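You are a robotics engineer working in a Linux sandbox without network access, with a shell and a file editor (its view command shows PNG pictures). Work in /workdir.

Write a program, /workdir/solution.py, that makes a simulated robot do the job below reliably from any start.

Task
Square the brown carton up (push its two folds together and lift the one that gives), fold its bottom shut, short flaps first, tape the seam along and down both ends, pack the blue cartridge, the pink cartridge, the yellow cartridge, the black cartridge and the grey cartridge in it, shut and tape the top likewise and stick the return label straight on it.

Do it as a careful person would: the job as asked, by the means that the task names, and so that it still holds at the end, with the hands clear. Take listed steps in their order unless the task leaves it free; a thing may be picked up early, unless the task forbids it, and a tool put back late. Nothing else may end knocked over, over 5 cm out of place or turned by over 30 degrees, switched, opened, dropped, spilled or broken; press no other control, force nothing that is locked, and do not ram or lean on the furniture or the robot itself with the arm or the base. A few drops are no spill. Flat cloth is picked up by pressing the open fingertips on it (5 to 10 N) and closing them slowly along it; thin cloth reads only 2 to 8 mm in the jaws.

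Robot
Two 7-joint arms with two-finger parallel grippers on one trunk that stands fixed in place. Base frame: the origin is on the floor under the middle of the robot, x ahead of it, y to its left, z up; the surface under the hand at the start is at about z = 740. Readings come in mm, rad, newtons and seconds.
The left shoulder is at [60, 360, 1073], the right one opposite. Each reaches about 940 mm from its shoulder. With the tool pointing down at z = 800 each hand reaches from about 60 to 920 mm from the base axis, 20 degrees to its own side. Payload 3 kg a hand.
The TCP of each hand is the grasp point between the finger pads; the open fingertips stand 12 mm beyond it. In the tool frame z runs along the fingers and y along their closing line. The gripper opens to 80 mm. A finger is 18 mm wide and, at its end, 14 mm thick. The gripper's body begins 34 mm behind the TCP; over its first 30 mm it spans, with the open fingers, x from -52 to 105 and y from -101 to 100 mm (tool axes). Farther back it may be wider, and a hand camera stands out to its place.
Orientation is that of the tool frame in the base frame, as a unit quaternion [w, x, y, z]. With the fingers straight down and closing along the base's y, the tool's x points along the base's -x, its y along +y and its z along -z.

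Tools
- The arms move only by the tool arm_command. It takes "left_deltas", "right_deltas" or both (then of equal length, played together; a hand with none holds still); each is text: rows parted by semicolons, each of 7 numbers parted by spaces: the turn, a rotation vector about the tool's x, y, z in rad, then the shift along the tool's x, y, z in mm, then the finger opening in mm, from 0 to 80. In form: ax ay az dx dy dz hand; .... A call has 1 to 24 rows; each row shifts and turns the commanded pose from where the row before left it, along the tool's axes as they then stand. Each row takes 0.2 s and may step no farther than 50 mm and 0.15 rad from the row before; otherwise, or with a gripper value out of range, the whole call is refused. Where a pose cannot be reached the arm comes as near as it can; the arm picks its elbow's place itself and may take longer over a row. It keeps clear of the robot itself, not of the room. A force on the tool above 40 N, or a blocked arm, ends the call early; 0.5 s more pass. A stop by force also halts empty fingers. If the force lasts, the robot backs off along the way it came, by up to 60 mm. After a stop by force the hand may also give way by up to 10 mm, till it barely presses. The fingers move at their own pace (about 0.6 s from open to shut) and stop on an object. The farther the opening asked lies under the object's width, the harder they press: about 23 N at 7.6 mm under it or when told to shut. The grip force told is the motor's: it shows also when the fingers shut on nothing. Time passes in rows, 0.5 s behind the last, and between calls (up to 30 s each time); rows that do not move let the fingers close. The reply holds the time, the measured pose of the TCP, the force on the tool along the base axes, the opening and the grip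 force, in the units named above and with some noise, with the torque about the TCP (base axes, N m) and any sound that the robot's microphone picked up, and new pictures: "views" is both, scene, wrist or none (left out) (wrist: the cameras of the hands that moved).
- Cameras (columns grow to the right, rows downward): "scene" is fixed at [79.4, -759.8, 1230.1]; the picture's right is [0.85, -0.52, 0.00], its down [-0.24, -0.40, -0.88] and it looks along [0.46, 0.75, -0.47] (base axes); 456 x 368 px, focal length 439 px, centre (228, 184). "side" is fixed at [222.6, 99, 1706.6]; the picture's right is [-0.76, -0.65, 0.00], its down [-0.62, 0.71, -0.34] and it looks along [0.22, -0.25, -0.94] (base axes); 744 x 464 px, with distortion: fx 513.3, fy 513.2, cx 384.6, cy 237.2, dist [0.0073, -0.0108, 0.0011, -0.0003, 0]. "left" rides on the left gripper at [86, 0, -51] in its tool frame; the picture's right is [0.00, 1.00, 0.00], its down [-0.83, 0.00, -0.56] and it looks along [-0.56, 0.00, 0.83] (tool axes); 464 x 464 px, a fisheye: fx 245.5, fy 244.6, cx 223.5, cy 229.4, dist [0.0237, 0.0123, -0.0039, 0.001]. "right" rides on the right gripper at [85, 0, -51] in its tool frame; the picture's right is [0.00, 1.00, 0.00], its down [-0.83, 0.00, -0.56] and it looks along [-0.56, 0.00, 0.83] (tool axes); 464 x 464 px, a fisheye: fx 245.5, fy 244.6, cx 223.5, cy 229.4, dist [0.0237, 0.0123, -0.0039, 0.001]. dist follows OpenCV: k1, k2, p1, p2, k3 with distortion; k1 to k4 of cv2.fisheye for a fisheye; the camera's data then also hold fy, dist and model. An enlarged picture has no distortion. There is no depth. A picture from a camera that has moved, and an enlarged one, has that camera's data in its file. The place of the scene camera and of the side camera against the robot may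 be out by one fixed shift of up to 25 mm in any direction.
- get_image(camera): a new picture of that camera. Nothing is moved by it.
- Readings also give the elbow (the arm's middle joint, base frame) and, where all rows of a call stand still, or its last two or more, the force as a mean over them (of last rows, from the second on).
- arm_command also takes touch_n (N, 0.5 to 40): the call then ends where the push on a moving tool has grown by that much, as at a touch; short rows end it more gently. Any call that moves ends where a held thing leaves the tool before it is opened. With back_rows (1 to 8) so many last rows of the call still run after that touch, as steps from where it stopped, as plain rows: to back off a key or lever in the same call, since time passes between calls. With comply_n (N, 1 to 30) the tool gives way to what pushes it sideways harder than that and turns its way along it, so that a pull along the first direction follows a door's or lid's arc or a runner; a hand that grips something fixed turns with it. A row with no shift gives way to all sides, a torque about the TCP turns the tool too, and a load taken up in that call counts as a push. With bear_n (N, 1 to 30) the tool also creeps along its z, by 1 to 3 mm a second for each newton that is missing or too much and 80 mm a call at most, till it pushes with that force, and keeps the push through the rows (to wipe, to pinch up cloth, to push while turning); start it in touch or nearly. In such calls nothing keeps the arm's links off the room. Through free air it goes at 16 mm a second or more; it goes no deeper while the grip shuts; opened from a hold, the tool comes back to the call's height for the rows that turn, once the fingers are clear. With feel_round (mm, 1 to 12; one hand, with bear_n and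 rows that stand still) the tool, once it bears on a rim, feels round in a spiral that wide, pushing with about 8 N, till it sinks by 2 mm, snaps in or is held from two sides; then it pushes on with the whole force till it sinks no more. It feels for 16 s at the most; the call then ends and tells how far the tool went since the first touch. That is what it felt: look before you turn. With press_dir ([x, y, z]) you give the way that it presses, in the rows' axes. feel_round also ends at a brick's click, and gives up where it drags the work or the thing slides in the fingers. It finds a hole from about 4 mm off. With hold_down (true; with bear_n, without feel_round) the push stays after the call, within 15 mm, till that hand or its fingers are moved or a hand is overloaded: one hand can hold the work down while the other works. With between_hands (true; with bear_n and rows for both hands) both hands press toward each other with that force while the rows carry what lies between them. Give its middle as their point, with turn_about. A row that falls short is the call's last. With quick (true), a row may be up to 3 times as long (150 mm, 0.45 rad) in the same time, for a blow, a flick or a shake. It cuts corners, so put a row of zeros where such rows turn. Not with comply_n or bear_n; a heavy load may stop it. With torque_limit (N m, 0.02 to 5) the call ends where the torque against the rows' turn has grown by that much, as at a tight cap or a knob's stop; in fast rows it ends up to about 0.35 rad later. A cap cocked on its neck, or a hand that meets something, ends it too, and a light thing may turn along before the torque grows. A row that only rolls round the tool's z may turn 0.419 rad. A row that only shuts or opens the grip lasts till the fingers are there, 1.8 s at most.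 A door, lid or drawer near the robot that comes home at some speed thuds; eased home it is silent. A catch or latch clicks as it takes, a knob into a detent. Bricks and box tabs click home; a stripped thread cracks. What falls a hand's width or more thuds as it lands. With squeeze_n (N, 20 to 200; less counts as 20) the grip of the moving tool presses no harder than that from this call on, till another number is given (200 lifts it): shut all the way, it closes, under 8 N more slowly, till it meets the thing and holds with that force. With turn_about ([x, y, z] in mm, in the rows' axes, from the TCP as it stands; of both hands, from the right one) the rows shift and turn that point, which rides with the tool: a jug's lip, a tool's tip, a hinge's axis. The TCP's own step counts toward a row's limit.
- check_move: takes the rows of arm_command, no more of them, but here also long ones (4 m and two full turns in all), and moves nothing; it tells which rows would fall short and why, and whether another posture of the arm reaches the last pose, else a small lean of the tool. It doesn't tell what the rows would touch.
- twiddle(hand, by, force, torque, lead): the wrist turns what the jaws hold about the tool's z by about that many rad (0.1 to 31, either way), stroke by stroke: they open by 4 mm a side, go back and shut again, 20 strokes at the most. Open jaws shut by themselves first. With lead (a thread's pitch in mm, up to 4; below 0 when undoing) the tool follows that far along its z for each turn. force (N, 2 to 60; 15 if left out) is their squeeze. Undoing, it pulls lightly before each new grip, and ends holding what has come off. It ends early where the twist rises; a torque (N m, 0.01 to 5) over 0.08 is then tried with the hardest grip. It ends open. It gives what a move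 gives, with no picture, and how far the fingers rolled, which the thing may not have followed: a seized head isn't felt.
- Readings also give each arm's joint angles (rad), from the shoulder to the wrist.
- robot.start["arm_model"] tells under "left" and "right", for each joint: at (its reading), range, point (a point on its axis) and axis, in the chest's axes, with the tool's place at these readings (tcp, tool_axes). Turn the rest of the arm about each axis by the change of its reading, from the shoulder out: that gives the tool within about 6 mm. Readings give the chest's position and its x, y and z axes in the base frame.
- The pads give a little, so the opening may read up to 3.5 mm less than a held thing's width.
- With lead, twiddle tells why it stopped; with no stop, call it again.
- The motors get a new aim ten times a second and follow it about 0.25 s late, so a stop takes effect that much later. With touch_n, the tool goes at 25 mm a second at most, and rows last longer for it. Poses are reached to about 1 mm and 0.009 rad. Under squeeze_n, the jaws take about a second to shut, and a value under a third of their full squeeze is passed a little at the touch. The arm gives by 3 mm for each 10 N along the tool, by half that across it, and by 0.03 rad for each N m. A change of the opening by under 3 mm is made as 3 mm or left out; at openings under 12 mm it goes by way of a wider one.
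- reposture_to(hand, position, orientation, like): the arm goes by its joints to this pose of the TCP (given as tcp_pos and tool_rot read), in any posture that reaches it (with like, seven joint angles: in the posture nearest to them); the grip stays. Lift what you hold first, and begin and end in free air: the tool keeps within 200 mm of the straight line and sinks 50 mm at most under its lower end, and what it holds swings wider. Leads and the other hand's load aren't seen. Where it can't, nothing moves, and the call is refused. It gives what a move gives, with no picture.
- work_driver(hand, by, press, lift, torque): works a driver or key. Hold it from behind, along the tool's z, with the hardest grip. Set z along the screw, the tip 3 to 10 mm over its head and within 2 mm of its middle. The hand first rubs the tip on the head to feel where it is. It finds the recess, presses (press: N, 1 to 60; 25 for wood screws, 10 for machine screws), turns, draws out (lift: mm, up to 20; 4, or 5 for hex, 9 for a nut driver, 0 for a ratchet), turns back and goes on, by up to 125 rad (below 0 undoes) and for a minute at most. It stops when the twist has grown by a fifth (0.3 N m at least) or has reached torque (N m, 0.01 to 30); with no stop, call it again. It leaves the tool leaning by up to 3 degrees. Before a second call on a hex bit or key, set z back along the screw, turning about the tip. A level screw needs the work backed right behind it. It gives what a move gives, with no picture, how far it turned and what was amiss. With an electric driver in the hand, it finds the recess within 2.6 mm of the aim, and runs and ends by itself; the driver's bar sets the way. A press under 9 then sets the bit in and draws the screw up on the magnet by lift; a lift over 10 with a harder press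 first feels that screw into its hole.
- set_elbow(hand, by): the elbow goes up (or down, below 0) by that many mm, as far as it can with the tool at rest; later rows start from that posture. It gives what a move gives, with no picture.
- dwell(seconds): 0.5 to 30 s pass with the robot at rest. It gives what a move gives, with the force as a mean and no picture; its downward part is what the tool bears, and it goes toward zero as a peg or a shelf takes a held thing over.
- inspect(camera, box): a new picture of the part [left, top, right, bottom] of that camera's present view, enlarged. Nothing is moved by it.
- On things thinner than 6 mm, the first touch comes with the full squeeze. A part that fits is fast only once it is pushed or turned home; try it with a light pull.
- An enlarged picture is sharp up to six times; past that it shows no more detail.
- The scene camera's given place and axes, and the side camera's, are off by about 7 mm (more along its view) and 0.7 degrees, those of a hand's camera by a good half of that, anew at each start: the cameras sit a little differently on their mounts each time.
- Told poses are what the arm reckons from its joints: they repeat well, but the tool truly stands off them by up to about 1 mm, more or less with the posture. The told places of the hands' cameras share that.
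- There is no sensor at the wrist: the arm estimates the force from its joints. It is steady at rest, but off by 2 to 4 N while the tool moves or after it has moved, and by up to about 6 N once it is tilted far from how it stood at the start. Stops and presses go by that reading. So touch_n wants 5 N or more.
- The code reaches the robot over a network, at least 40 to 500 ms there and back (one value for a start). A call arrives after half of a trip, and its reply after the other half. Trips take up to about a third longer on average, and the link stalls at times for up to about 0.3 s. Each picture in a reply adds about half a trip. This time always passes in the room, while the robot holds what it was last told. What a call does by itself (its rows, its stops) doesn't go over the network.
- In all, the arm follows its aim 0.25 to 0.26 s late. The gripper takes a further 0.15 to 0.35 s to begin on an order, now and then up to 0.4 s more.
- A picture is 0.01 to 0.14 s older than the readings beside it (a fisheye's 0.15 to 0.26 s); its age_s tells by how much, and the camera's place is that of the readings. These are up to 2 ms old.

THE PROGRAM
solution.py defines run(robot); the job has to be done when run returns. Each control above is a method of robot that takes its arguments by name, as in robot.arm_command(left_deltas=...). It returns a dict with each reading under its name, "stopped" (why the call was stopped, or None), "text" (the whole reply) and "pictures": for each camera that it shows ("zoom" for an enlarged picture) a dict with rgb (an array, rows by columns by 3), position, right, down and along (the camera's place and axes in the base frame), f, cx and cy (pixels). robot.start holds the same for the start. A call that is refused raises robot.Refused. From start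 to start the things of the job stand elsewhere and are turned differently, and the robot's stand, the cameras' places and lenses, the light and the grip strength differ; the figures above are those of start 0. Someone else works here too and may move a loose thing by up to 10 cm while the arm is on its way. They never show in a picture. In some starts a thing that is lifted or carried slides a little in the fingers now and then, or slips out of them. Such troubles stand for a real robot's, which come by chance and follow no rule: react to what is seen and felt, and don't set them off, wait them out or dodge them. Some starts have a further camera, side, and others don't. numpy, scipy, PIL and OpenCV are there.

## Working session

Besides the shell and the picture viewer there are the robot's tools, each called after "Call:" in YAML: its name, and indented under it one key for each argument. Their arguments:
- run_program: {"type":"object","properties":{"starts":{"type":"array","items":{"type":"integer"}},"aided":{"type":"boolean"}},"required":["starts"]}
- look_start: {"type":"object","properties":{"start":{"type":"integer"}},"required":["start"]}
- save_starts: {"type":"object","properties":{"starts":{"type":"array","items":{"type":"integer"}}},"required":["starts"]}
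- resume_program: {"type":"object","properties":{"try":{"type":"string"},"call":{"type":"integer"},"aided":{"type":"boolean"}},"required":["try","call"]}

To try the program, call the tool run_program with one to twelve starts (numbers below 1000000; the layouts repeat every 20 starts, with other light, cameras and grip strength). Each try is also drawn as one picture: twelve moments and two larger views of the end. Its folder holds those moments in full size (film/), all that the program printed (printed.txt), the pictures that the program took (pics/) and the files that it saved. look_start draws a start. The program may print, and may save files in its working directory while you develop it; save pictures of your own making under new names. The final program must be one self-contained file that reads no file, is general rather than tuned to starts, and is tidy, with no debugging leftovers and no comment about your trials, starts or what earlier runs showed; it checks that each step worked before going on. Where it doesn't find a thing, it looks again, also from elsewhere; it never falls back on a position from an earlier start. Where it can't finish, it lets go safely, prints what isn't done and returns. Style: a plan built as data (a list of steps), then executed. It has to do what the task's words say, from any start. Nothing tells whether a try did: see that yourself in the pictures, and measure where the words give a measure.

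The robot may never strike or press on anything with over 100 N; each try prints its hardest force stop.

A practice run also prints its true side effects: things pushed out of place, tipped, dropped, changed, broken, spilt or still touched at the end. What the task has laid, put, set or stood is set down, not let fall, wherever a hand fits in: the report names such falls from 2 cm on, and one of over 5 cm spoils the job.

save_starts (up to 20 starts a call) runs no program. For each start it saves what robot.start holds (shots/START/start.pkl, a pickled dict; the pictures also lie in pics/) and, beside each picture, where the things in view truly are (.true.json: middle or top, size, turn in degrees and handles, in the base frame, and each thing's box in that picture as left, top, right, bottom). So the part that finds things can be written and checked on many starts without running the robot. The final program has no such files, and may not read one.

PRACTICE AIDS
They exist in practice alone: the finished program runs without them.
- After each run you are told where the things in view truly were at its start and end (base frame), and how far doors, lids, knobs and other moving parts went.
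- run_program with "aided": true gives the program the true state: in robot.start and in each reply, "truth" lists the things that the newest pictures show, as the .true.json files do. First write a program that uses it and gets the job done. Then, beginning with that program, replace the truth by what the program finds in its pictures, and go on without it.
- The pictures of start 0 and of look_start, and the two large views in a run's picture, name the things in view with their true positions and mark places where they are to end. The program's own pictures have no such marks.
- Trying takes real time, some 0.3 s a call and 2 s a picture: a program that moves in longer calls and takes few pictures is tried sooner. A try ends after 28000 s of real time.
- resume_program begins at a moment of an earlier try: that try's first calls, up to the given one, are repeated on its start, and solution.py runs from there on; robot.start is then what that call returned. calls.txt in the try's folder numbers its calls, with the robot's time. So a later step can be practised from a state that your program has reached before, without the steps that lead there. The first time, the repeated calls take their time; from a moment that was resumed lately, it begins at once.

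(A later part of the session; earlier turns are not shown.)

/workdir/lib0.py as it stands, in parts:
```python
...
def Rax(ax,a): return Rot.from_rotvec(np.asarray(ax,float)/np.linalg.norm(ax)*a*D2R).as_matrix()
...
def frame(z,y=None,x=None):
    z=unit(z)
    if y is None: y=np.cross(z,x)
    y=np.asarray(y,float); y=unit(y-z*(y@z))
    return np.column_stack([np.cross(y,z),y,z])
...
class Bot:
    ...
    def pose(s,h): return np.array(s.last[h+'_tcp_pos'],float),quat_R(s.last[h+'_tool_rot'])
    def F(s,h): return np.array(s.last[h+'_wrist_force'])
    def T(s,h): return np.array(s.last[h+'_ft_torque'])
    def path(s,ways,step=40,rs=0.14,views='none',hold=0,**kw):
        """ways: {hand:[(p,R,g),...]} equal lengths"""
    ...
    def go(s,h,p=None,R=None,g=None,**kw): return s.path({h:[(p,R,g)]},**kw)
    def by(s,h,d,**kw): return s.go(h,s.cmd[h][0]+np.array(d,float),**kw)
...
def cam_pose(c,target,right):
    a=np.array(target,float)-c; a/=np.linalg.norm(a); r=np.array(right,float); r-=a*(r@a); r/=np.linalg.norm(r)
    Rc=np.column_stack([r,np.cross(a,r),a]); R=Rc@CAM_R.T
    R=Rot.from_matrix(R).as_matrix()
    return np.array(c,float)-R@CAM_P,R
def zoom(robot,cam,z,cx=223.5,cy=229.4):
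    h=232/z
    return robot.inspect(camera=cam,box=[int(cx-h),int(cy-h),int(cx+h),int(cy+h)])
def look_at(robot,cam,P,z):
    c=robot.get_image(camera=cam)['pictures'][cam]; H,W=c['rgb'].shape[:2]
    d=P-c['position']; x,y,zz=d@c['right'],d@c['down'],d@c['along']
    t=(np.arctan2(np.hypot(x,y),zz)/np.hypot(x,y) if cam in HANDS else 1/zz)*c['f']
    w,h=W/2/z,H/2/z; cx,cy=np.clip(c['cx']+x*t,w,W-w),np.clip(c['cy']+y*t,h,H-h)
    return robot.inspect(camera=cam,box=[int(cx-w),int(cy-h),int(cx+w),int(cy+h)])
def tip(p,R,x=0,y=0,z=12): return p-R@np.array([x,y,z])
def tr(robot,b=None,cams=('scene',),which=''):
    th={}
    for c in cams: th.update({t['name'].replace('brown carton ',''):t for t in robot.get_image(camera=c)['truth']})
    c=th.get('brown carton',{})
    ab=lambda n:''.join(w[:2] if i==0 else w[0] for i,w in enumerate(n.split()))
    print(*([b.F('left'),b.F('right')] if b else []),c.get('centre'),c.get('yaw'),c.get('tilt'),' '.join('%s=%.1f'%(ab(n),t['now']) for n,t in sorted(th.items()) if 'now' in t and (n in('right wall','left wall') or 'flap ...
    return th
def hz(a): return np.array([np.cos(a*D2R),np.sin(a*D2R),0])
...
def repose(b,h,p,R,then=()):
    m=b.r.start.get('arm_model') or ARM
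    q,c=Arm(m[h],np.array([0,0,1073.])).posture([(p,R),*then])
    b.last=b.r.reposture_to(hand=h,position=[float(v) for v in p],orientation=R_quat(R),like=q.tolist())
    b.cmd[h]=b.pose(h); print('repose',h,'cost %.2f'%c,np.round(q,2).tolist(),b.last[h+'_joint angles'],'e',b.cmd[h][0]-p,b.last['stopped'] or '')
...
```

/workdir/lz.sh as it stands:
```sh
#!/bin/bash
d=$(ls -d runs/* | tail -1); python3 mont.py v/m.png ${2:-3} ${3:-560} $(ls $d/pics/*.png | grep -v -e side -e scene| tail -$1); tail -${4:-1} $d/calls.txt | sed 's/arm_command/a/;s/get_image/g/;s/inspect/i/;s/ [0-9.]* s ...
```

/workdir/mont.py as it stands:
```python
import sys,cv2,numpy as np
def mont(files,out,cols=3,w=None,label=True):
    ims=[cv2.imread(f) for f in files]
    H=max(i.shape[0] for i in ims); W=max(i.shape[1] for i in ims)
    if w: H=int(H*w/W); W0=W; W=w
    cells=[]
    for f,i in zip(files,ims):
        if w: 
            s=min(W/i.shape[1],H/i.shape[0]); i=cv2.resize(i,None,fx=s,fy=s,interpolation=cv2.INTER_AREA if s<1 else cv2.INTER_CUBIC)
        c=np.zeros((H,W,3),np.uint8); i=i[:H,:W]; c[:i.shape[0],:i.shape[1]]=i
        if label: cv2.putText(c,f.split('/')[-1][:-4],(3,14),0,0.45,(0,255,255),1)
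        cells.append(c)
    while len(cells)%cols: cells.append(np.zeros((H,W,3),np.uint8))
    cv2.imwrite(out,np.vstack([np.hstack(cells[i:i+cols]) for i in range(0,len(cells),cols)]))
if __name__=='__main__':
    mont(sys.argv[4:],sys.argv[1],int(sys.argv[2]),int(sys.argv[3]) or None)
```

Call:
resume_program:
  try: "033_start0"
  call: 155
  aided: true

```text
start 0: the program ran to its end; ended at 340 s after 12 calls; force stops 0; side effects: return carton back bottom is still touched; return carton front bottom is still touched; return gun is still touched; picture: runs/034_start0/film.png
truly, at the start (base frame, mm): brown carton middle [444.0, -182.0, 742.0], turned -102.0 degrees; blue cartridge middle [345.0, 84.0, 764.0], turned -92.0 degrees; brown carton inside top [400.0, -173.0, 818.0], turned -102.0 degrees; pink cartridge middle [400.0, 80.0, 764.0], turned -97.0 degrees; yellow cartridge middle [456.0, 77.0, 764.0], turned -93.0 degrees; black cartridge middle [512.0, 73.0, 764.0], turned -91.0 degrees; grey cartridge middle [568.0, 69.0, 764.0], turned -96.0 degrees; return label middle [496.0, 255.0, 815.0], turned -115.0 degrees; label feeder middle [526.0, 241.0, 777.0], turned -115.0 degrees; brown carton left top flap middle [534.0, -165.0, 748.0], turned to 0.0 degrees (shut 90.0, open 0.0); brown carton front top flap middle [531.0, -200.0, 742.0], turned to 0.0 degrees (shut 90.0, open 0.0); brown carton left wall middle [451.0, -148.0, 748.0], turned to 2.0 degrees (shut 90.0, open 0.0); brown carton back top flap middle [501.0, -347.0, 751.0], turned to 0.0 degrees (shut 90.0, open 0.0); brown carton back wall middle [414.0, -329.0, 751.0], turned to 178.0 degrees (shut 90.0, open 0.0); brown carton right top flap middle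 [490.0, -381.0, 744.0], turned to -0.0 degrees (shut 90.0, open 0.0); brown carton left bottom flap middle [368.0, -131.0, 748.0], turned to 0.0 degrees (shut 90.0, open 0.0)
truly, at the end (base frame, mm): brown carton middle [452.0, -107.0, 866.0], turned -160.0 degrees; blue cartridge middle [345.0, 84.0, 764.0], turned -92.0 degrees; brown carton inside top [479.0, -179.0, 911.0], turned -160.0 degrees; pink cartridge middle [400.0, 80.0, 764.0], turned -97.0 degrees; yellow cartridge middle [456.0, 77.0, 764.0], turned -93.0 degrees; black cartridge middle [512.0, 73.0, 764.0], turned -91.0 degrees; grey cartridge middle [568.0, 69.0, 764.0], turned -96.0 degrees; return label middle [496.0, 255.0, 815.0], turned -115.0 degrees; brown carton right bottom flap middle [409.0, -204.0, 913.0], turned to 90.0 degrees (shut 90.0, open 0.0); green tape gun middle [548.0, -154.0, 1052.0], turned -161.0 degrees; brown carton right wall middle [374.0, -218.0, 866.0], turned to 89.8 degrees (shut 90.0, open 0.0); brown carton back bottom flap middle [492.0, -215.0, 917.0], turned to 90.3 degrees (shut 90.0, open 0.0); brown carton front bottom flap middle [465.0, -143.0, 917.0], turned to 90.3 degrees (shut 90.0, open 0.0); brown carton back wall middle [505.0, -251.0, 866.0], turned to 90.2 degrees (shut 90.0, open 0.0); brown carton right top flap middle [374.0, -218.0, 781.0], turned to 0.0 degrees (shut 90.0, open 0.0); brown carton left bottom flap middle [548.0, -153.0, 913.0], turned to 90.0 degrees (shut 90.0, open 0.0)
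truly, parts that move: brown carton left top flap turns from 90 (shut) to 0 (open) degrees: 0 at the start, 0 to 0 on the way, 0 at the end; brown carton front top flap turns from 90 (shut) to 0 (open) degrees: 0 at the start, 0 to 0 on the way, 0 at the end; brown carton left wall turns from 90 (shut) to 0 (open) degrees: 2 at the start, 2 to 89.6 on the way, 89.6 at the end; brown carton back top flap turns from 90 (shut) to 0 (open) degrees: 0 at the start, 0 to 0 on the way, 0 at the end; brown carton back wall turns from 90 (shut) to 0 (open) degrees: 178 at the start, 90.1 to 178 on the way, 90.2 at the end; brown carton right top flap turns from 90 (shut) to 0 (open) degrees: -0 at the start, -0 to -0 on the way, 0 at the end; brown carton left bottom flap turns from 90 (shut) to 0 (open) degrees: 0 at the start, 0 to 90 on the way, 90 at the end; brown carton back bottom flap turns from 90 (shut) to 0 (open) degrees: 40.4 at the start, 40.4 to 90.3 on the way, 90.3 at the end
r [ 652.5 -117.2 1087.9] e [-0.4  0.1 -0. ] F [ 0.4  3.6 -5.3] T [-0.13, 0.07, 0.14] g 22.1 
r [ 642.9 -121.2 1086.9] e [-0.6 -0.5  0.9] er [-0.5  0.9  0.3] F [2.  4.2 0. ] T [-0.21, 0.51, 0.29] g 22.1 
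r [ 624.1 -127.9 1086.3] e [-0.6 -0.4  1.3] er [-0.7  1.1  0.3] F [2.2 4.1 0.6] T [-0.28, 0.44, 0.31] g 21.9 
r [ 596.1 -137.9 1086.2] e [-0.4 -0.1  1.2] er [-0.6  1.1  0.4] F [1.4 3.8 1.3] T [-0.19, 0.59, 0.01] g 22.1 
r [ 568.  -148.1 1086.6] e [-0.3 -0.   1.6] er [-0.6  1.   0.3] F [1.5 4.2 0. ] T [-0.18, 0.55, 0.2] g 22.1 
r [ 540.5 -158.1 1086.6] e [0.4 0.2 1.6] er [-0.7  0.8  0.3] F [ 1.2  4.8 -1.7] T [-0.15, 0.46, 0.2] g 22.1 
[-0.9  0.3  7. ] [ 1.2  4.8 -1.7] [452.0, -107.0, 866.0] -160.0 90 babf=90.3 frbf=90.3 lebf=90.0 ribf=90.0 riw=89.8
['brown carton', 'blue cartridge', 'inside', 'pink cartridge', 'yellow cartridge', 'black cartridge', 'grey cartridge', 'return label', 'right bottom flap', 'green tape gun', 'right wall', 'back bottom flap', 'front bottom flap', 'back wall', 'right top flap', 'left bottom flap']
```

```bash
cd /workdir; ./lz.sh 3 3 620 14
```

```text
154 a;155 a;156 a;157 a;158 a;159 a;160 a;161 a;162 g;163 i;164 g;165 i;166 g;167 g;
```

View /workdir/v/m.png

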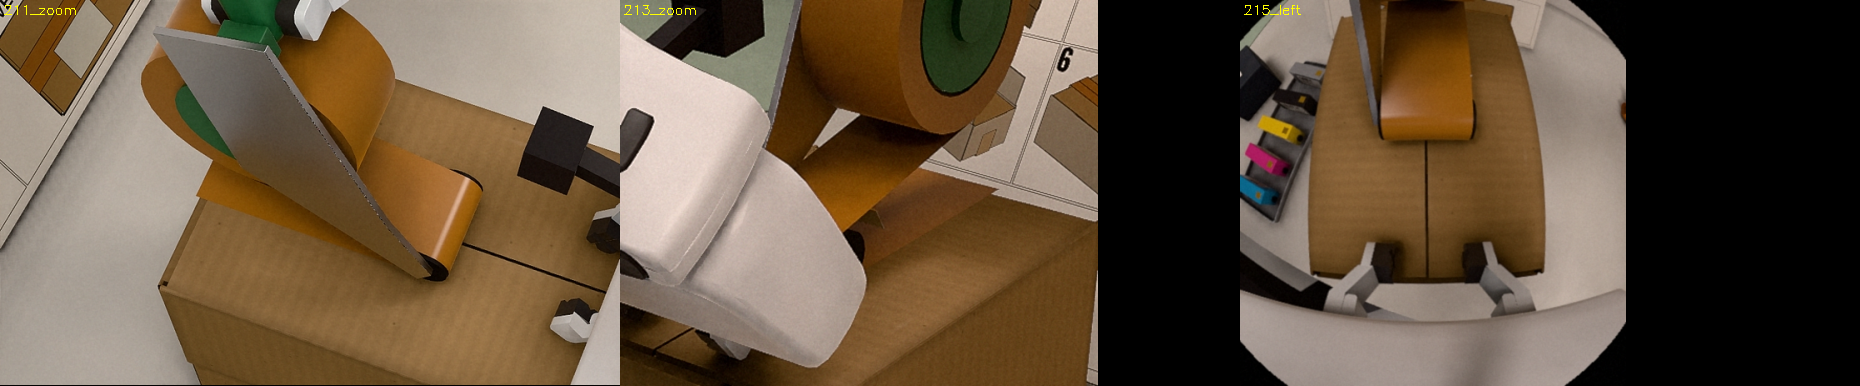

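```bash
cd /workdir
cat > exp19.py <<'E'
def run(robot):
    b=Bot(robot); b.grip={'left':38.,'right':0.}; b.verbose=2
    C=np.array([479,-179.5,921.]); d=hz(200); zt=hz(110)
    def G(s,z,lean=10):
        R=Rax(np.cross(Z,d),lean)@frame(zt,x=Z); return C+d*s+Z*z-R@np.array([-169,-32,1.]),R
    b.by('left',Z*30,step=5,hold=2); tr(robot,b,which='bottom')
    RL=frame(-Z*.5-zt*.866,x=Z); S=lambda dz,lat=58:(tip(C+d*20+zt*lat+Z*dz,RL,-8,0,11),RL,60)
    b.by('left',zt*170+Z*40)
    b.path({'left':[S(60,130),S(20)]}); b.go('left',*S(-3),step=5,hold=3); tr(robot,b,('left',),which='bottom')
    for s in (60,100): b.go('right',*G(s,9,-15),step=5,hold=3)
    b.go('right',*G(108,10.5,50),rs=.08,hold=3); robot.get_image(camera='left')
    b.path({'right':[G(110+13*np.sin(t),-2+13*np.cos(t),50+5*t/1.57) for t in np.linspace(0,np.pi/2,6)[1:]]},hold=3)
    for z in (-20,-55): b.go('right',*G(123,z,55),step=5,hold=3)
    look_at(robot,'side',C+d*100,4)
    look_at(robot,'scene',C+d*100,4)
    th=tr(robot,b,('side','left'),which='bottom'); print(list(th))
E
cat lib0.py exp19.py > solution.py
```

```text
(no output)
```

Call:
resume_program:
  try: "034_start0"
  call: 161
  aided: true

```text
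start 0: the program ran to its end; ended at 371 s after 19 calls; force stops 0; side effects: return carton front bottom is still touched; return gun is still touched; picture: runs/035_start0/film.png
truly, at the start (base frame, mm): brown carton middle [444.0, -182.0, 742.0], turned -102.0 degrees; blue cartridge middle [345.0, 84.0, 764.0], turned -92.0 degrees; brown carton inside top [400.0, -173.0, 818.0], turned -102.0 degrees; pink cartridge middle [400.0, 80.0, 764.0], turned -97.0 degrees; yellow cartridge middle [456.0, 77.0, 764.0], turned -93.0 degrees; black cartridge middle [512.0, 73.0, 764.0], turned -91.0 degrees; grey cartridge middle [568.0, 69.0, 764.0], turned -96.0 degrees; return label middle [496.0, 255.0, 815.0], turned -115.0 degrees; label feeder middle [526.0, 241.0, 777.0], turned -115.0 degrees; brown carton left top flap middle [534.0, -165.0, 748.0], turned to 0.0 degrees (shut 90.0, open 0.0); brown carton front top flap middle [531.0, -200.0, 742.0], turned to 0.0 degrees (shut 90.0, open 0.0); brown carton left wall middle [451.0, -148.0, 748.0], turned to 2.0 degrees (shut 90.0, open 0.0); brown carton back top flap middle [501.0, -347.0, 751.0], turned to 0.0 degrees (shut 90.0, open 0.0); brown carton back wall middle [414.0, -329.0, 751.0], turned to 178.0 degrees (shut 90.0, open 0.0); brown carton right top flap middle [490.0, -381.0, 744.0], turned to -0.0 degrees (shut 90.0, open 0.0); brown carton left bottom flap middle [368.0, -131.0, 748.0], turned to 0.0 degrees (shut 90.0, open 0.0)
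truly, at the end (base frame, mm): brown carton middle [452.0, -107.0, 866.0], turned -160.0 degrees; blue cartridge middle [345.0, 84.0, 764.0], turned -92.0 degrees; brown carton inside top [479.0, -179.0, 911.0], turned -160.0 degrees; return label middle [496.0, 255.0, 815.0], turned -115.0 degrees; brown carton front bottom flap middle [465.0, -143.0, 917.0], turned to 90.3 degrees (shut 90.0, open 0.0); green tape gun middle [280.0, -251.0, 976.0], turned 20.0 degrees; brown carton right bottom flap middle [409.0, -204.0, 913.0], turned to 90.0 degrees (shut 90.0, open 0.0); brown carton back bottom flap middle [492.0, -215.0, 917.0], turned to 90.2 degrees (shut 90.0, open 0.0); brown carton left bottom flap middle [548.0, -153.0, 913.0], turned to 90.0 degrees (shut 90.0, open 0.0); brown carton right wall middle [374.0, -218.0, 866.0], turned to 89.8 degrees (shut 90.0, open 0.0); brown carton back wall middle [505.0, -251.0, 866.0], turned to 90.2 degrees (shut 90.0, open 0.0); brown carton left wall middle [584.0, -140.0, 866.0], turned to 89.8 degrees (shut 90.0, open 0.0); brown carton right top flap middle [374.0, -218.0, 781.0], turned to 0.0 degrees (shut 90.0, open 0.0); brown carton back top flap middle [505.0, -251.0, 778.0], turned to 0.6 degrees (shut 90.0, open 0.0); cartridge tray middle [456.0, 77.0, 747.0], turned -94.0 degrees; carton leaflet middle [828.0, -72.0, 873.0], turned -74.0 degrees
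truly, parts that move: brown carton left top flap turns from 90 (shut) to 0 (open) degrees: 0 at the start, 0 to 0 on the way, 0 at the end; brown carton front top flap turns from 90 (shut) to 0 (open) degrees: 0 at the start, 0 to 0.9 on the way, 0.8 at the end; brown carton left wall turns from 90 (shut) to 0 (open) degrees: 2 at the start, 2 to 89.8 on the way, 89.8 at the end; brown carton back top flap turns from 90 (shut) to 0 (open) degrees: 0 at the start, 0 to 0.6 on the way, 0.6 at the end; brown carton back wall turns from 90 (shut) to 0 (open) degrees: 178 at the start, 90.2 to 178 on the way, 90.2 at the end; brown carton right top flap turns from 90 (shut) to 0 (open) degrees: -0 at the start, -0 to -0 on the way, 0 at the end; brown carton left bottom flap turns from 90 (shut) to 0 (open) degrees: 0 at the start, 0 to 90 on the way, 90 at the end; brown carton right bottom flap turns from 90 (shut) to 0 (open) degrees: 89.7 at the start, 89.7 to 90 on the way, 90 at the end
l [ 388.7 -212.2  960.2] e [ 0.3  1.  -3.4] F [-0.6  1.3 -2.4] T [0.16, 0.0, -0.35] g 38.5 
[-0.6  1.3 -2.4] [ 1.2  4.7 -1.5] [452.0, -107.0, 866.0] -160.0 90 babf=90.3 frbf=90.3 lebf=90.0 ribf=90.0 riw=89.8
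l [ 329.6  -52.3 1000.3] e [-0.7  1.2 -3.3] F [ 0.6  0.5 -0.9] T [0.3, 0.37, 0.03] g 38.5 
l [ 437.9 -125.1  950.4] e [-0.6  1.5 -3. ] F [-1.8  2.1  0.6] T [0.11, 0.29, -0.04] g 59.5 
l [ 438.1 -125.5  932.2] e [-0.4  1.1  1.8] F [-1.2  1.9 16. ] T [0.2, 0.23, 0.27] g 59.5 
[-1.2  1.9 16. ] [-0.7  2.8 -2. ] [452.0, -107.0, 866.0] -160.0 90 babf=90.3 frbf=90.2 lebf=90.0 ribf=90.0 riw=89.8
r [ 491.7 -175.5 1085.4] e [-1.4 -0.1  0.4] F [1.4 2.6 1.8] T [-0.3, 0.55, 0.17] g 22.3 
r [ 454.7 -189.5 1083.4] e [-0.8 -0.4 -1.6] er [-0.1  0.8 -0.3] F [ 0.2  3.6 -0.3] T [-0.32, 0.75, 0.12] g 22.5 
r [ 274.  -254.  1060.4] e [-1.5  0.6 -4.2] F [ 1.4  4.1 -6.7] T [-0.01, 0.27, 0.33] g 24.3 
r [ 250.2 -262.7 1038.3] e [-0.7  0.9 -3.8] F [ 2.5  3.3 -4.8] T [-0.17, 0.55, 0.32] g 24.3 
r [ 250.7 -263.  1019.5] e [-0.2  0.6 -4.6] F [ 3.9  4.2 -4.3] T [-0.24, 0.66, 0.39] g 24.8 
r [ 250.5 -262.5  984.4] e [-0.4  1.1 -4.7] F [ 1.4  4.  -6. ] T [-0.23, 0.23, 0.34] g 25.1 
[-0.8  1.2 14.9] [ 1.4  4.  -6. ] [452.0, -107.0, 866.0] -160.0 90 babf=90.2 frbf=90.3 lebf=90.0 lew=89.8 ribf=90.0 riw=89.8
['brown carton', 'blue cartridge', 'inside', 'pink cartridge', 'yellow cartridge', 'return label', 'front bottom flap', 'green tape gun', 'right bottom flap', 'back bottom flap', 'left bottom flap', 'right wall', 'back wall', 'left wall', 'right top flap', 'back top flap']
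```

```bash
cd /workdir; ./lz.sh 5 3 620 14
```

```text
167 g;168 a;169 a;170 a;171 g;172 a;173 a;174 a;175 g;176 i;177 g;178 i;179 g;180 g;
```

View /workdir/v/m.png

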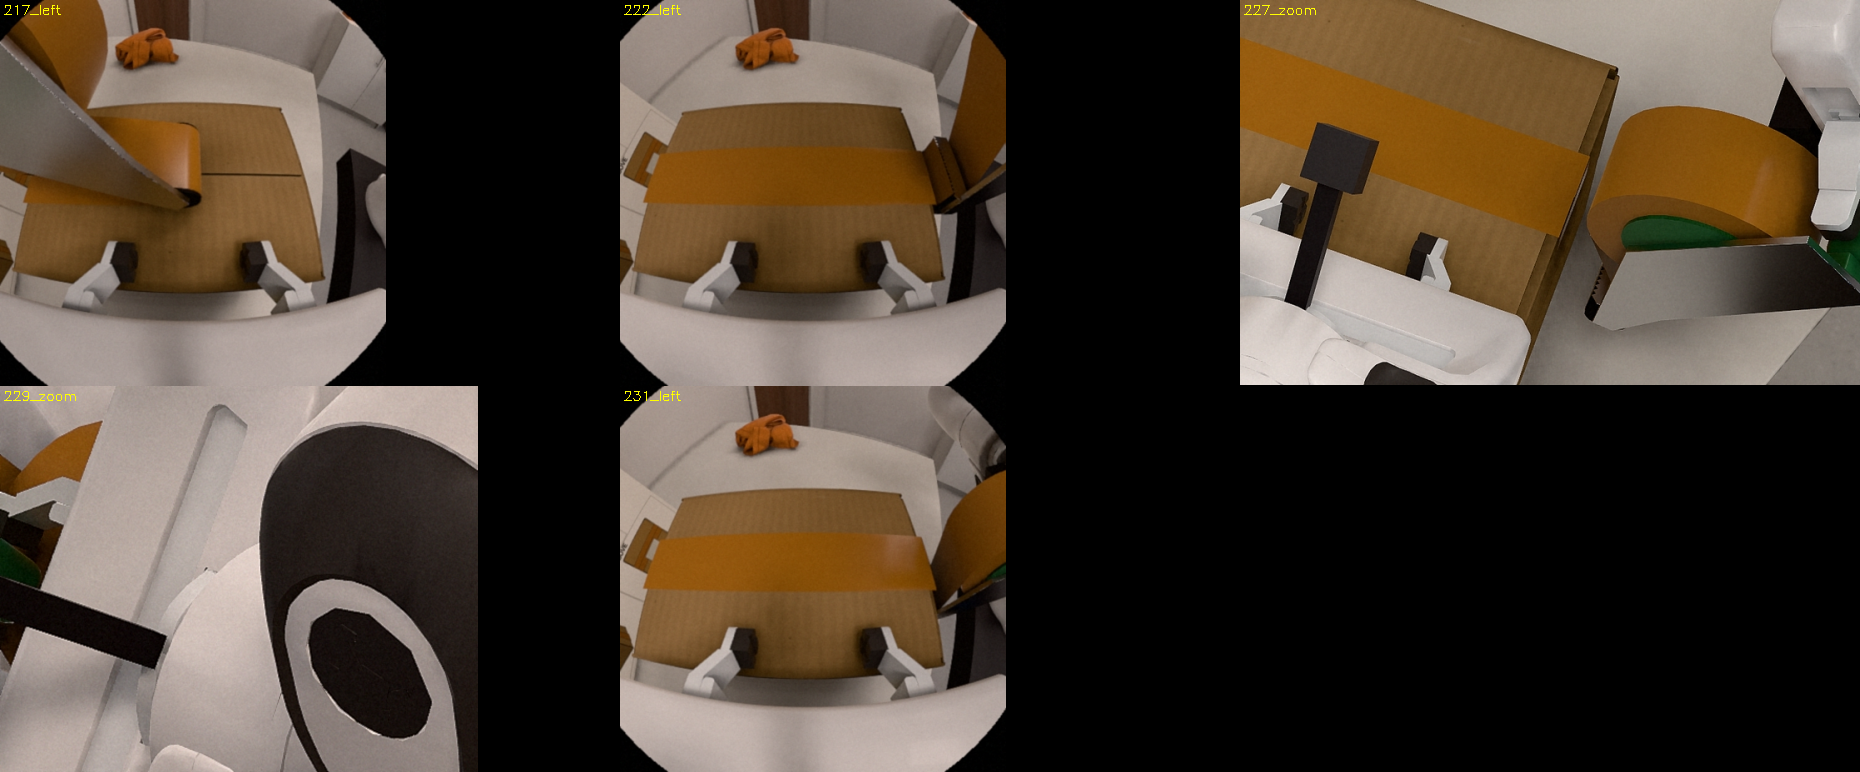

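```bash
cd /workdir
cat > exp19.py <<'E'
def run(robot):
    b=Bot(robot); b.grip={'left':38.,'right':0.}; b.verbose=2
    C=np.array([479.5,-179.5,921.]); d=hz(200); zt=hz(110)
    def G(s,z,lean=5):
        R=Rax(np.cross(Z,d),lean)@frame(zt,x=Z); return C+d*s+Z*z-R@np.array([-169,-32,1.]),R
    b.go('right',*G(-128,-45),step=4,hold=3)
    b.go('right',*G(-121,-45),step=3,hold=3)
    b.go('right',*G(-121,-12),step=5,hold=3)
    b.path({'right':[G(-110-11*np.cos(t),11*np.sin(t)) for t in np.linspace(0,np.pi/2,6)]+[G(-100,9.5),G(10,9.5)]},step=8,hold=3)
    b.verbose=False
    b.by('left',Z*30,step=10)
    RL=frame(-Z*.5-zt*.866,x=Z); S=lambda dz,lat=58:(tip(C+d*20+zt*lat+Z*dz,RL,-8,0,11),RL,60)
    b.by('left',zt*170+Z*40)
    b.path({'left':[S(60,130),S(20)]}); b.go('left',*S(0),step=5,hold=3)
    b.verbose=2
    b.go('right',*G(95,9.5),step=8,hold=3)
    b.go('right',*G(105,9.5,55),rs=.08,hold=3)
    b.path({'right':[G(110+12.5*np.sin(t),-2+12*np.cos(t),55) for t in np.linspace(0,np.pi/2,6)[1:]]},hold=3)
    for z in (-20,-55): b.go('right',*G(122.5,z,55),step=5,hold=3)
    look_at(robot,'side',C+d*100,4)
    for ln in (45,40,35):
        b.go('right',*G(122.5+(55-ln)*.0,-55,ln),rs=.03,hold=3); print(b.last['text'][-200:] if 'sound' in b.last['text'] else '')
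    look_at(robot,'side',C+d*100,4)
    b.go('right',*G(160,-55,35),step=5,hold=3)
    look_at(robot,'side',C+d*100,4)
    b.go('right',*G(160,60,10),step=15,hold=3); b.go('right',*G(160,60,10)); b.by('right',-zt*200)
    look_at(robot,'scene',C+d*100,4)
    b.verbose=False
    b.by('left',Z*100); p,R=cam_pose(C-d*220+Z*130,C-d*113-Z*30,zt); repose(b,'left',p,R); zoom(robot,'left',2)
    th=tr(robot,b,('side','left'),which='bottom'); print(list(th))
E
cat lib0.py exp19.py > solution.py
```

```text
(no output)
```

Call:
resume_program:
  try: "033_start0"
  call: 148
  aided: true

```text
start 0: the program crashed; ended at 372 s after 31 calls; force stops 0; side effects: return gun is still touched; picture: runs/036_start0/film.png
truly, at the start (base frame, mm): brown carton middle [444.0, -182.0, 742.0], turned -102.0 degrees; blue cartridge middle [345.0, 84.0, 764.0], turned -92.0 degrees; brown carton inside top [400.0, -173.0, 818.0], turned -102.0 degrees; pink cartridge middle [400.0, 80.0, 764.0], turned -97.0 degrees; yellow cartridge middle [456.0, 77.0, 764.0], turned -93.0 degrees; black cartridge middle [512.0, 73.0, 764.0], turned -91.0 degrees; grey cartridge middle [568.0, 69.0, 764.0], turned -96.0 degrees; return label middle [496.0, 255.0, 815.0], turned -115.0 degrees; label feeder middle [526.0, 241.0, 777.0], turned -115.0 degrees; brown carton left top flap middle [534.0, -165.0, 748.0], turned to 0.0 degrees (shut 90.0, open 0.0); brown carton front top flap middle [531.0, -200.0, 742.0], turned to 0.0 degrees (shut 90.0, open 0.0); brown carton left wall middle [451.0, -148.0, 748.0], turned to 2.0 degrees (shut 90.0, open 0.0); brown carton back top flap middle [501.0, -347.0, 751.0], turned to 0.0 degrees (shut 90.0, open 0.0);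 brown carton back wall middle [414.0, -329.0, 751.0], turned to 178.0 degrees (shut 90.0, open 0.0); brown carton right top flap middle [490.0, -381.0, 744.0], turned to -0.0 degrees (shut 90.0, open 0.0); brown carton left bottom flap middle [368.0, -131.0, 748.0], turned to 0.0 degrees (shut 90.0, open 0.0)
truly, at the end (base frame, mm): brown carton middle [453.0, -107.0, 866.0], turned -159.0 degrees; blue cartridge middle [345.0, 84.0, 764.0], turned -92.0 degrees; brown carton inside top [480.0, -178.0, 911.0], turned -159.0 degrees; pink cartridge middle [400.0, 80.0, 764.0], turned -97.0 degrees; yellow cartridge middle [456.0, 77.0, 764.0], turned -93.0 degrees; black cartridge middle [512.0, 73.0, 764.0], turned -91.0 degrees; grey cartridge middle [568.0, 69.0, 764.0], turned -96.0 degrees; return label middle [496.0, 255.0, 815.0], turned -115.0 degrees; green tape gun middle [421.0, -412.0, 1126.0], turned 46.0 degrees; brown carton front bottom flap middle [466.0, -142.0, 917.0], turned to 90.2 degrees (shut 90.0, open 0.0); brown carton right bottom flap middle [411.0, -204.0, 913.0], turned to 89.9 degrees (shut 90.0, open 0.0); brown carton back bottom flap middle [493.0, -215.0, 917.0], turned to 90.1 degrees (shut 90.0, open 0.0); brown carton left bottom flap middle [548.0, -153.0, 913.0], turned to 89.9 degrees (shut 90.0, open 0.0); brown carton right wall middle [375.0, -218.0, 866.0], turned to 89.8 degrees (shut 90.0, open 0.0); brown carton back wall middle [506.0, -251.0, 866.0], turned to 90.2 degrees (shut 90.0, open 0.0); brown carton left wall middle [584.0, -139.0, 866.0], turned to 89.8 degrees (shut 90.0, open 0.0)
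truly, parts that move: brown carton left top flap turns from 90 (shut) to 0 (open) degrees: 0 at the start, 0 to 0 on the way, 0 at the end; brown carton front top flap turns from 90 (shut) to 0 (open) degrees: 0 at the start, 0 to 0.7 on the way, 0.5 at the end; brown carton left wall turns from 90 (shut) to 0 (open) degrees: 2 at the start, 2 to 89.8 on the way, 89.8 at the end; brown carton back top flap turns from 90 (shut) to 0 (open) degrees: 0 at the start, 0 to 0 on the way, 0 at the end; brown carton back wall turns from 90 (shut) to 0 (open) degrees: 178 at the start, 90.1 to 178 on the way, 90.2 at the end; brown carton right top flap turns from 90 (shut) to 0 (open) degrees: -0 at the start, -0 to -0 on the way, 0 at the end; brown carton left bottom flap turns from 90 (shut) to 0 (open) degrees: 0 at the start, 0 to 91.5 on the way, 89.9 at the end; brown carton back bottom flap turns from 90 (shut) to 0 (open) degrees: 40.4 at the start, 40.4 to 90.4 on the way, 90.1 at the end
 e [ 0.7 -0.1  0.5] F [ 0.5  2.7 -6.6] T [-0.33, 0.0, 0.09] g 22.1 
r [ 610.6 -132.6 1047.4] e [0.9 0.6 0.3] er [ 0.2 -1.   0.1] F [ 2.5  4.  -5. ] T [-0.01, -0.46, 0.0] g 22.1 
r [ 610.3 -133.1 1080.5] e [0.6 0.1 0.4] er [ 0.1 -0.9  0. ] F [ 5.   3.5 -7.2] T [0.12, -0.25, 0.06] g 22.1 
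r [ 487.7 -177.5 1104.6] e [1.1 0.5 3. ] F [2.3 2.8 3.3] T [-0.14, 0.12, 0.16] g 22.1 
r [ 407.4 -206.6 1104.8] e [0.7 0.5 3.2] F [1.7 4.4 2.9] T [-0.26, 0.09, 0.15] g 22.1 
r [ 269.9 -257.7 1054.8] e [ 1.6 -0.3  1.2] F [ 0.6  3.8 -2.1] T [-0.26, -0.06, 0.18] g 22.1 
r [ 253.3 -263.7 1042.7] e [ 1.4 -0.3  0.6] er [-0.4  1.4  0.2] F [ 3.3  2.9 -3. ] T [-0.39, 0.65, 0.29] g 22.6 
r [ 253.5 -263.8 1024.8] e [ 1.6 -0.4  0.7] er [-0.3  1.1  0.4] F [ 2.8  3.7 -4.2] T [-0.43, 0.49, 0.42] g 23.4 
r [ 253.1 -263.7  989.8] e [ 1.2 -0.3  0.7] F [-0.1  3.7 -5.9] T [-0.32, 0.14, 0.24] g 23.6 
r [ 275.1 -255.7 1008.5] e [ 1.4 -0.2  0.4] F [ 0.8  2.9 -5.2] T [-0.39, 0.25, 0.0] g 23.6 

r [ 286.8 -250.7 1016.4] e [1.1 0.4 0.4] F [ 1.3  3.3 -6.2] T [-0.28, 0.08, 0.15] g 23.6 

r [ 298.2 -246.6 1023.8] e [-0.1 -0.1  1. ] F [-2.   1.2 -2.7] T [-0.57, 0.32, 0.01] g 23.6 

r [ 264.1 -259.4 1023.7] e [ 1.1 -0.   0.9] F [ 0.9  2.6 -7.5] T [-0.02, 0.18, 0.11] g 23.6 
r [ 332.7 -234.2 1153.9] e [1.2 0.2 0.9] F [ 0.7  3.2 -6.8] T [-0.18, 0.16, -0.02] g 22.1 
r [ 332.7 -234.2 1153.9] e [1.2 0.2 0.9] F [ 0.8  3.4 -6.9] T [-0.16, 0.16, 0.0] g 22.1 
r [ 401.7 -422.1 1153.3] e [1.8 0.3 0.3] F [ 0.   4.  -6.6] T [-0.09, 0.17, 0.12] g 22.1 
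Traceback (most recent call last):
  File "solution.py", line 148, in run
    b.by('left',Z*100); p,R=cam_pose(C-d*220+Z*130,C-d*113-Z*30,zt); repose(b,'left',p,R); zoom(robot,'left',2)
                                                                     ~~~~~~^^^^^^^^^^^^^^
  File "solution.py", line 117, in repose
    b.last=b.r.reposture_to(hand=h,position=[float(v) for v in p],orientation=R_quat(R),like=q.tolist())
           ~~~~~~~~~~~~~~~~^^^^^^^^^^^^^^^^^^^^^^^^^^^^^^^^^^^^^^^^^^^^^^^^^^^^^^^^^^^^^^^^^^^^^^^^^^^^^
Refused: it found no way there; nothing moved
```

```bash
cd /workdir; head -c 900 $(ls -d runs/* | tail -1)/printed.txt; ./lz.sh 6 3 620 34
```

```text
r [ 616.9 -130.9 1047.6] e [ 0.7 -0.1  0.5] F [ 0.5  2.7 -6.6] T [-0.33, 0.0, 0.09] g 22.1 
r [ 610.6 -132.6 1047.4] e [0.9 0.6 0.3] er [ 0.2 -1.   0.1] F [ 2.5  4.  -5. ] T [-0.01, -0.46, 0.0] g 22.1 
r [ 610.3 -133.1 1080.5] e [0.6 0.1 0.4] er [ 0.1 -0.9  0. ] F [ 5.   3.5 -7.2] T [0.12, -0.25, 0.06] g 22.1 
r [ 487.7 -177.5 1104.6] e [1.1 0.5 3. ] F [2.3 2.8 3.3] T [-0.14, 0.12, 0.16] g 22.1 
r [ 407.4 -206.6 1104.8] e [0.7 0.5 3.2] F [1.7 4.4 2.9] T [-0.26, 0.09, 0.15] g 22.1 
r [ 269.9 -257.7 1054.8] e [ 1.6 -0.3  1.2] F [ 0.6  3.8 -2.1] T [-0.26, -0.06, 0.18] g 22.1 
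r [ 253.3 -263.7 1042.7] e [ 1.4 -0.3  0.6] er [-0.4  1.4  0.2] F [ 3.3  2.9 -3. ] T [-0.39, 0.65, 0.29] g 22.6 
r [ 253.5 -263.8 1024.8] e [ 1.6 -0.4  0.7] er [-0.3  1.1  0.4] F [ 2.8  3.7 -4.2] T [-0.43, 0.49, 0.42] g 23.4 
r [ 253.1 -263.7  989.8] e [ 1.2 -0.3  0.7] F [-0.1  3.7 -5.9] T [-0.32, 0.14, 0.24] g 23.6 
r145 g;146 a;147 g;148 a;149 a;150 a;151 a;152 a;153 a;154 a;155 a;156 a;157 a;158 a;159 a;160 a;161 a;162 a;163 g;164 i;165 a;166 a;167 a;168 g;169 i;170 a;171 g;172 i;173 a;174 a;175 a;176 g;177 i;178 a;
```

View /workdir/v/m.png

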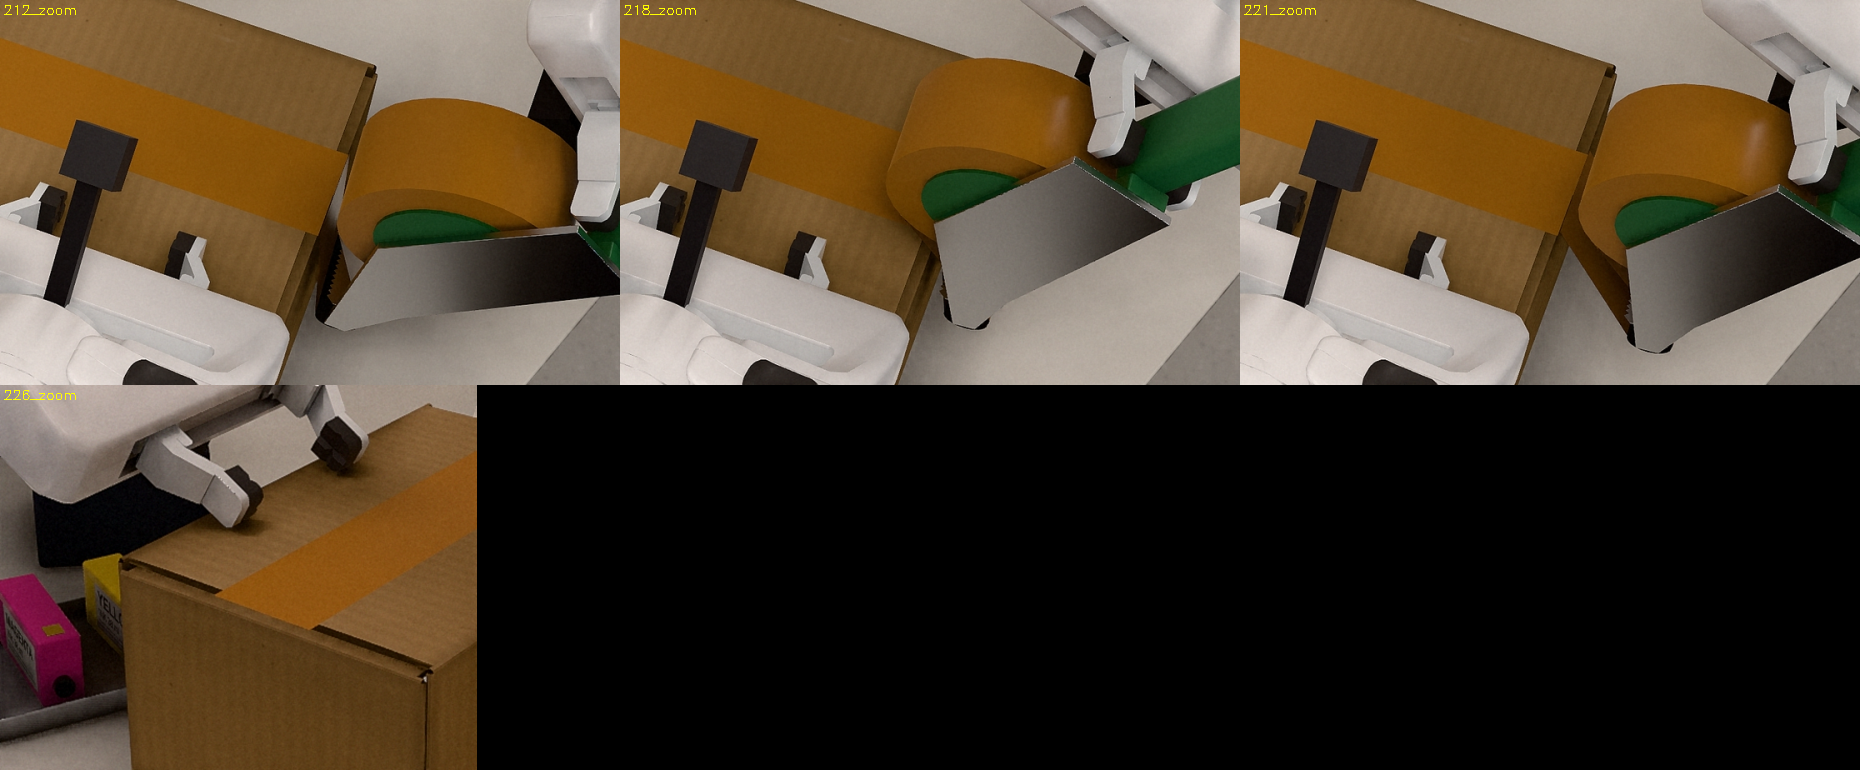

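```bash
cd /workdir; cat > exp20.py <<'E'
def run(robot):
    b=Bot(robot); b.grip={'left':60.,'right':0.}; b.verbose=False
    C=np.array([479.5,-179.5,921.]); d=hz(200); zt=hz(110)
    def G(s,z,lean=5):
        R=Rax(np.cross(Z,d),lean)@frame(zt,x=Z); return C+d*s+Z*z-R@np.array([-169,-32,1.]),R
    p,R=G(105,9.5,55); b.cmd['right']=(p+[1.2,0,.6],R)
    def go(s,z,ln=55,**k):
        b.go('right',*G(s,z,ln),step=3,rs=.04,hold=3,**k); p,R=b.pose('right'); r=p+R@np.array([-169,-32,1.])-C; F=b.F('right')
        print('%.1f %.1f %d | roller %.1f %.1f  F %.1f %.1f T %.2f g %.1f'%(s,z,ln,r@d,r[2],F@d,F[2],b.T('right')@zt,b.last['right_grip_width']),b.last['text'].split('sound')[1][:60] if 'sound' in b.last['text'] else '')
    for s,z in((110,10),(115,9),(119,6),(122,2),(124,-3),(124.5,-8),(124.5,-14),(124.5,-20),(124.5,-26),(124.5,-32),(124.5,-40),(124,-48),(123,-55)):
        go(s,z)
        if z in(-8,-20,-55): look_at(robot,'side',C+d*120,6)
    go(122,-55); go(122,-55,50); go(122,-55,45); go(122,-55,42); go(123,-55,39); look_at(robot,'side',C+d*120,6)
    go(135,-55,39); look_at(robot,'side',C+d*120,6)
    go(160,-55,39); look_at(robot,'side',C+d*120,6)
    b.go('right',*G(160,60,10),step=15,hold=3); b.by('right',-zt*200)
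    look_at(robot,'scene',C+d*100,4)
E
cat lib0.py exp20.py > solution.py
```

```text
(no output)
```

Call:
resume_program:
  try: "036_start0"
  call: 159

```text
start 0: the program ran to its end; ended at 395 s after 36 calls; force stops 0; side effects: return carton front bottom is still touched; return gun is still touched; picture: runs/037_start0/film.png
truly, at the start (base frame, mm): brown carton middle [444.0, -182.0, 742.0], turned -102.0 degrees; blue cartridge middle [345.0, 84.0, 764.0], turned -92.0 degrees; brown carton inside top [400.0, -173.0, 818.0], turned -102.0 degrees; pink cartridge middle [400.0, 80.0, 764.0], turned -97.0 degrees; yellow cartridge middle [456.0, 77.0, 764.0], turned -93.0 degrees; black cartridge middle [512.0, 73.0, 764.0], turned -91.0 degrees; grey cartridge middle [568.0, 69.0, 764.0], turned -96.0 degrees; return label middle [496.0, 255.0, 815.0], turned -115.0 degrees; label feeder middle [526.0, 241.0, 777.0], turned -115.0 degrees; brown carton left top flap middle [534.0, -165.0, 748.0], turned to 0.0 degrees (shut 90.0, open 0.0); brown carton front top flap middle [531.0, -200.0, 742.0], turned to 0.0 degrees (shut 90.0, open 0.0); brown carton left wall middle [451.0, -148.0, 748.0], turned to 2.0 degrees (shut 90.0, open 0.0); brown carton back top flap middle [501.0, -347.0, 751.0], turned to 0.0 degrees (shut 90.0, open 0.0); brown carton back wall middle [414.0, -329.0, 751.0], turned to 178.0 degrees (shut 90.0, open 0.0); brown carton right top flap middle [490.0, -381.0, 744.0], turned to -0.0 degrees (shut 90.0, open 0.0); brown carton left bottom flap middle [368.0, -131.0, 748.0], turned to 0.0 degrees (shut 90.0, open 0.0)
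truly, at the end (base frame, mm): brown carton middle [453.0, -107.0, 866.0], turned -160.0 degrees; blue cartridge middle [345.0, 84.0, 764.0], turned -92.0 degrees; brown carton inside top [479.0, -179.0, 911.0], turned -160.0 degrees; pink cartridge middle [400.0, 80.0, 764.0], turned -97.0 degrees; yellow cartridge middle [456.0, 77.0, 764.0], turned -93.0 degrees; black cartridge middle [512.0, 73.0, 764.0], turned -91.0 degrees; grey cartridge middle [568.0, 69.0, 764.0], turned -96.0 degrees; return label middle [496.0, 255.0, 815.0], turned -115.0 degrees; brown carton front bottom flap middle [466.0, -143.0, 917.0], turned to 90.1 degrees (shut 90.0, open 0.0); green tape gun middle [419.0, -412.0, 1126.0], turned 44.0 degrees; brown carton right bottom flap middle [410.0, -205.0, 913.0], turned to 89.8 degrees (shut 90.0, open 0.0); brown carton back bottom flap middle [492.0, -215.0, 917.0], turned to 89.9 degrees (shut 90.0, open 0.0); brown carton left bottom flap middle [548.0, -153.0, 913.0], turned to 89.8 degrees (shut 90.0, open 0.0); brown carton right wall middle [374.0, -218.0, 866.0], turned to 89.8 degrees (shut 90.0, open 0.0); brown carton back wall middle [506.0, -251.0, 866.0], turned to 90.2 degrees (shut 90.0, open 0.0); brown carton left wall middle [584.0, -140.0, 866.0], turned to 89.8 degrees (shut 90.0, open 0.0)
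truly, parts that move: brown carton left top flap turns from 90 (shut) to 0 (open) degrees: 0 at the start, 0 to 0 on the way, 0 at the end; brown carton front top flap turns from 90 (shut) to 0 (open) degrees: 0 at the start, 0 to 0.7 on the way, 0.6 at the end; brown carton left wall turns from 90 (shut) to 0 (open) degrees: 2 at the start, 2 to 89.8 on the way, 89.8 at the end; brown carton back top flap turns from 90 (shut) to 0 (open) degrees: 0 at the start, 0 to 0 on the way, 0 at the end; brown carton back wall turns from 90 (shut) to 0 (open) degrees: 178 at the start, 90.1 to 178 on the way, 90.2 at the end; brown carton right top flap turns from 90 (shut) to 0 (open) degrees: -0 at the start, -0 to -0 on the way, 0 at the end; brown carton left bottom flap turns from 90 (shut) to 0 (open) degrees: 0 at the start, 0 to 91.5 on the way, 89.8 at the end; brown carton right bottom flap turns from 90 (shut) to 0 (open) degrees: 89.7 at the start, 89.7 to 91.6 on the way, 89.8 at the end
110.0 10.0 55 | roller 110.9 10.4  F -0.8 -3.6 T -0.06 g 22.1 
115.0 9.0 55 | roller 117.1 8.2  F -1.0 -5.9 T 0.32 g 22.1 
119.0 6.0 55 | roller 120.6 5.0  F -3.9 0.1 T 0.49 g 22.1 
122.0 2.0 55 | roller 124.5 -0.2  F -5.7 -4.9 T 0.70 g 22.6 
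124.0 -3.0 55 | roller 126.8 -4.9  F -4.4 -2.7 T 0.67 g 23.2 
124.5 -8.0 55 | roller 127.4 -10.0  F -4.7 -3.8 T 0.82 g 23.6 
124.5 -14.0 55 | roller 126.9 -16.4  F -4.8 -4.2 T 0.71 g 23.8 
124.5 -20.0 55 | roller 127.5 -21.6  F -5.0 -3.6 T 0.66 g 24.0 
124.5 -26.0 55 | roller 127.2 -28.6  F -5.1 -3.4 T 0.63 g 24.1 
124.5 -32.0 55 | roller 127.4 -34.5  F -3.8 -3.9 T 0.76 g 24.1 
124.5 -40.0 55 | roller 127.6 -42.2  F -4.9 -6.5 T 0.75 g 24.1 
124.0 -48.0 55 | roller 126.0 -49.1  F -1.9 -6.3 T 0.33 g 24.3 
123.0 -55.0 55 | roller 125.1 -56.4  F -2.8 -5.7 T 0.28 g 24.3 
122.0 -55.0 55 | roller 123.8 -55.5  F -2.3 -6.4 T 0.31 g 24.3 
122.0 -55.0 50 | roller 122.4 -54.6  F -1.5 -5.6 T 0.27 g 24.3 
122.0 -55.0 45 | roller 122.4 -54.3  F -1.2 -6.9 T 0.19 g 24.3 
122.0 -55.0 42 | roller 122.7 -54.4  F -2.6 -6.3 T 0.29 g 24.1 
123.0 -55.0 39 | roller 124.1 -54.4  F -1.7 -6.6 T 0.25 g 24.1 
135.0 -55.0 39 | roller 134.9 -53.6  F -1.3 -6.6 T 0.26 g 24.1 
160.0 -55.0 39 | roller 160.1 -54.8  F -2.8 -6.1 T 0.27 g 24.1
```

```bash
cd /workdir; ./lz.sh 7 4 480 1
```

```text
195 i;
```

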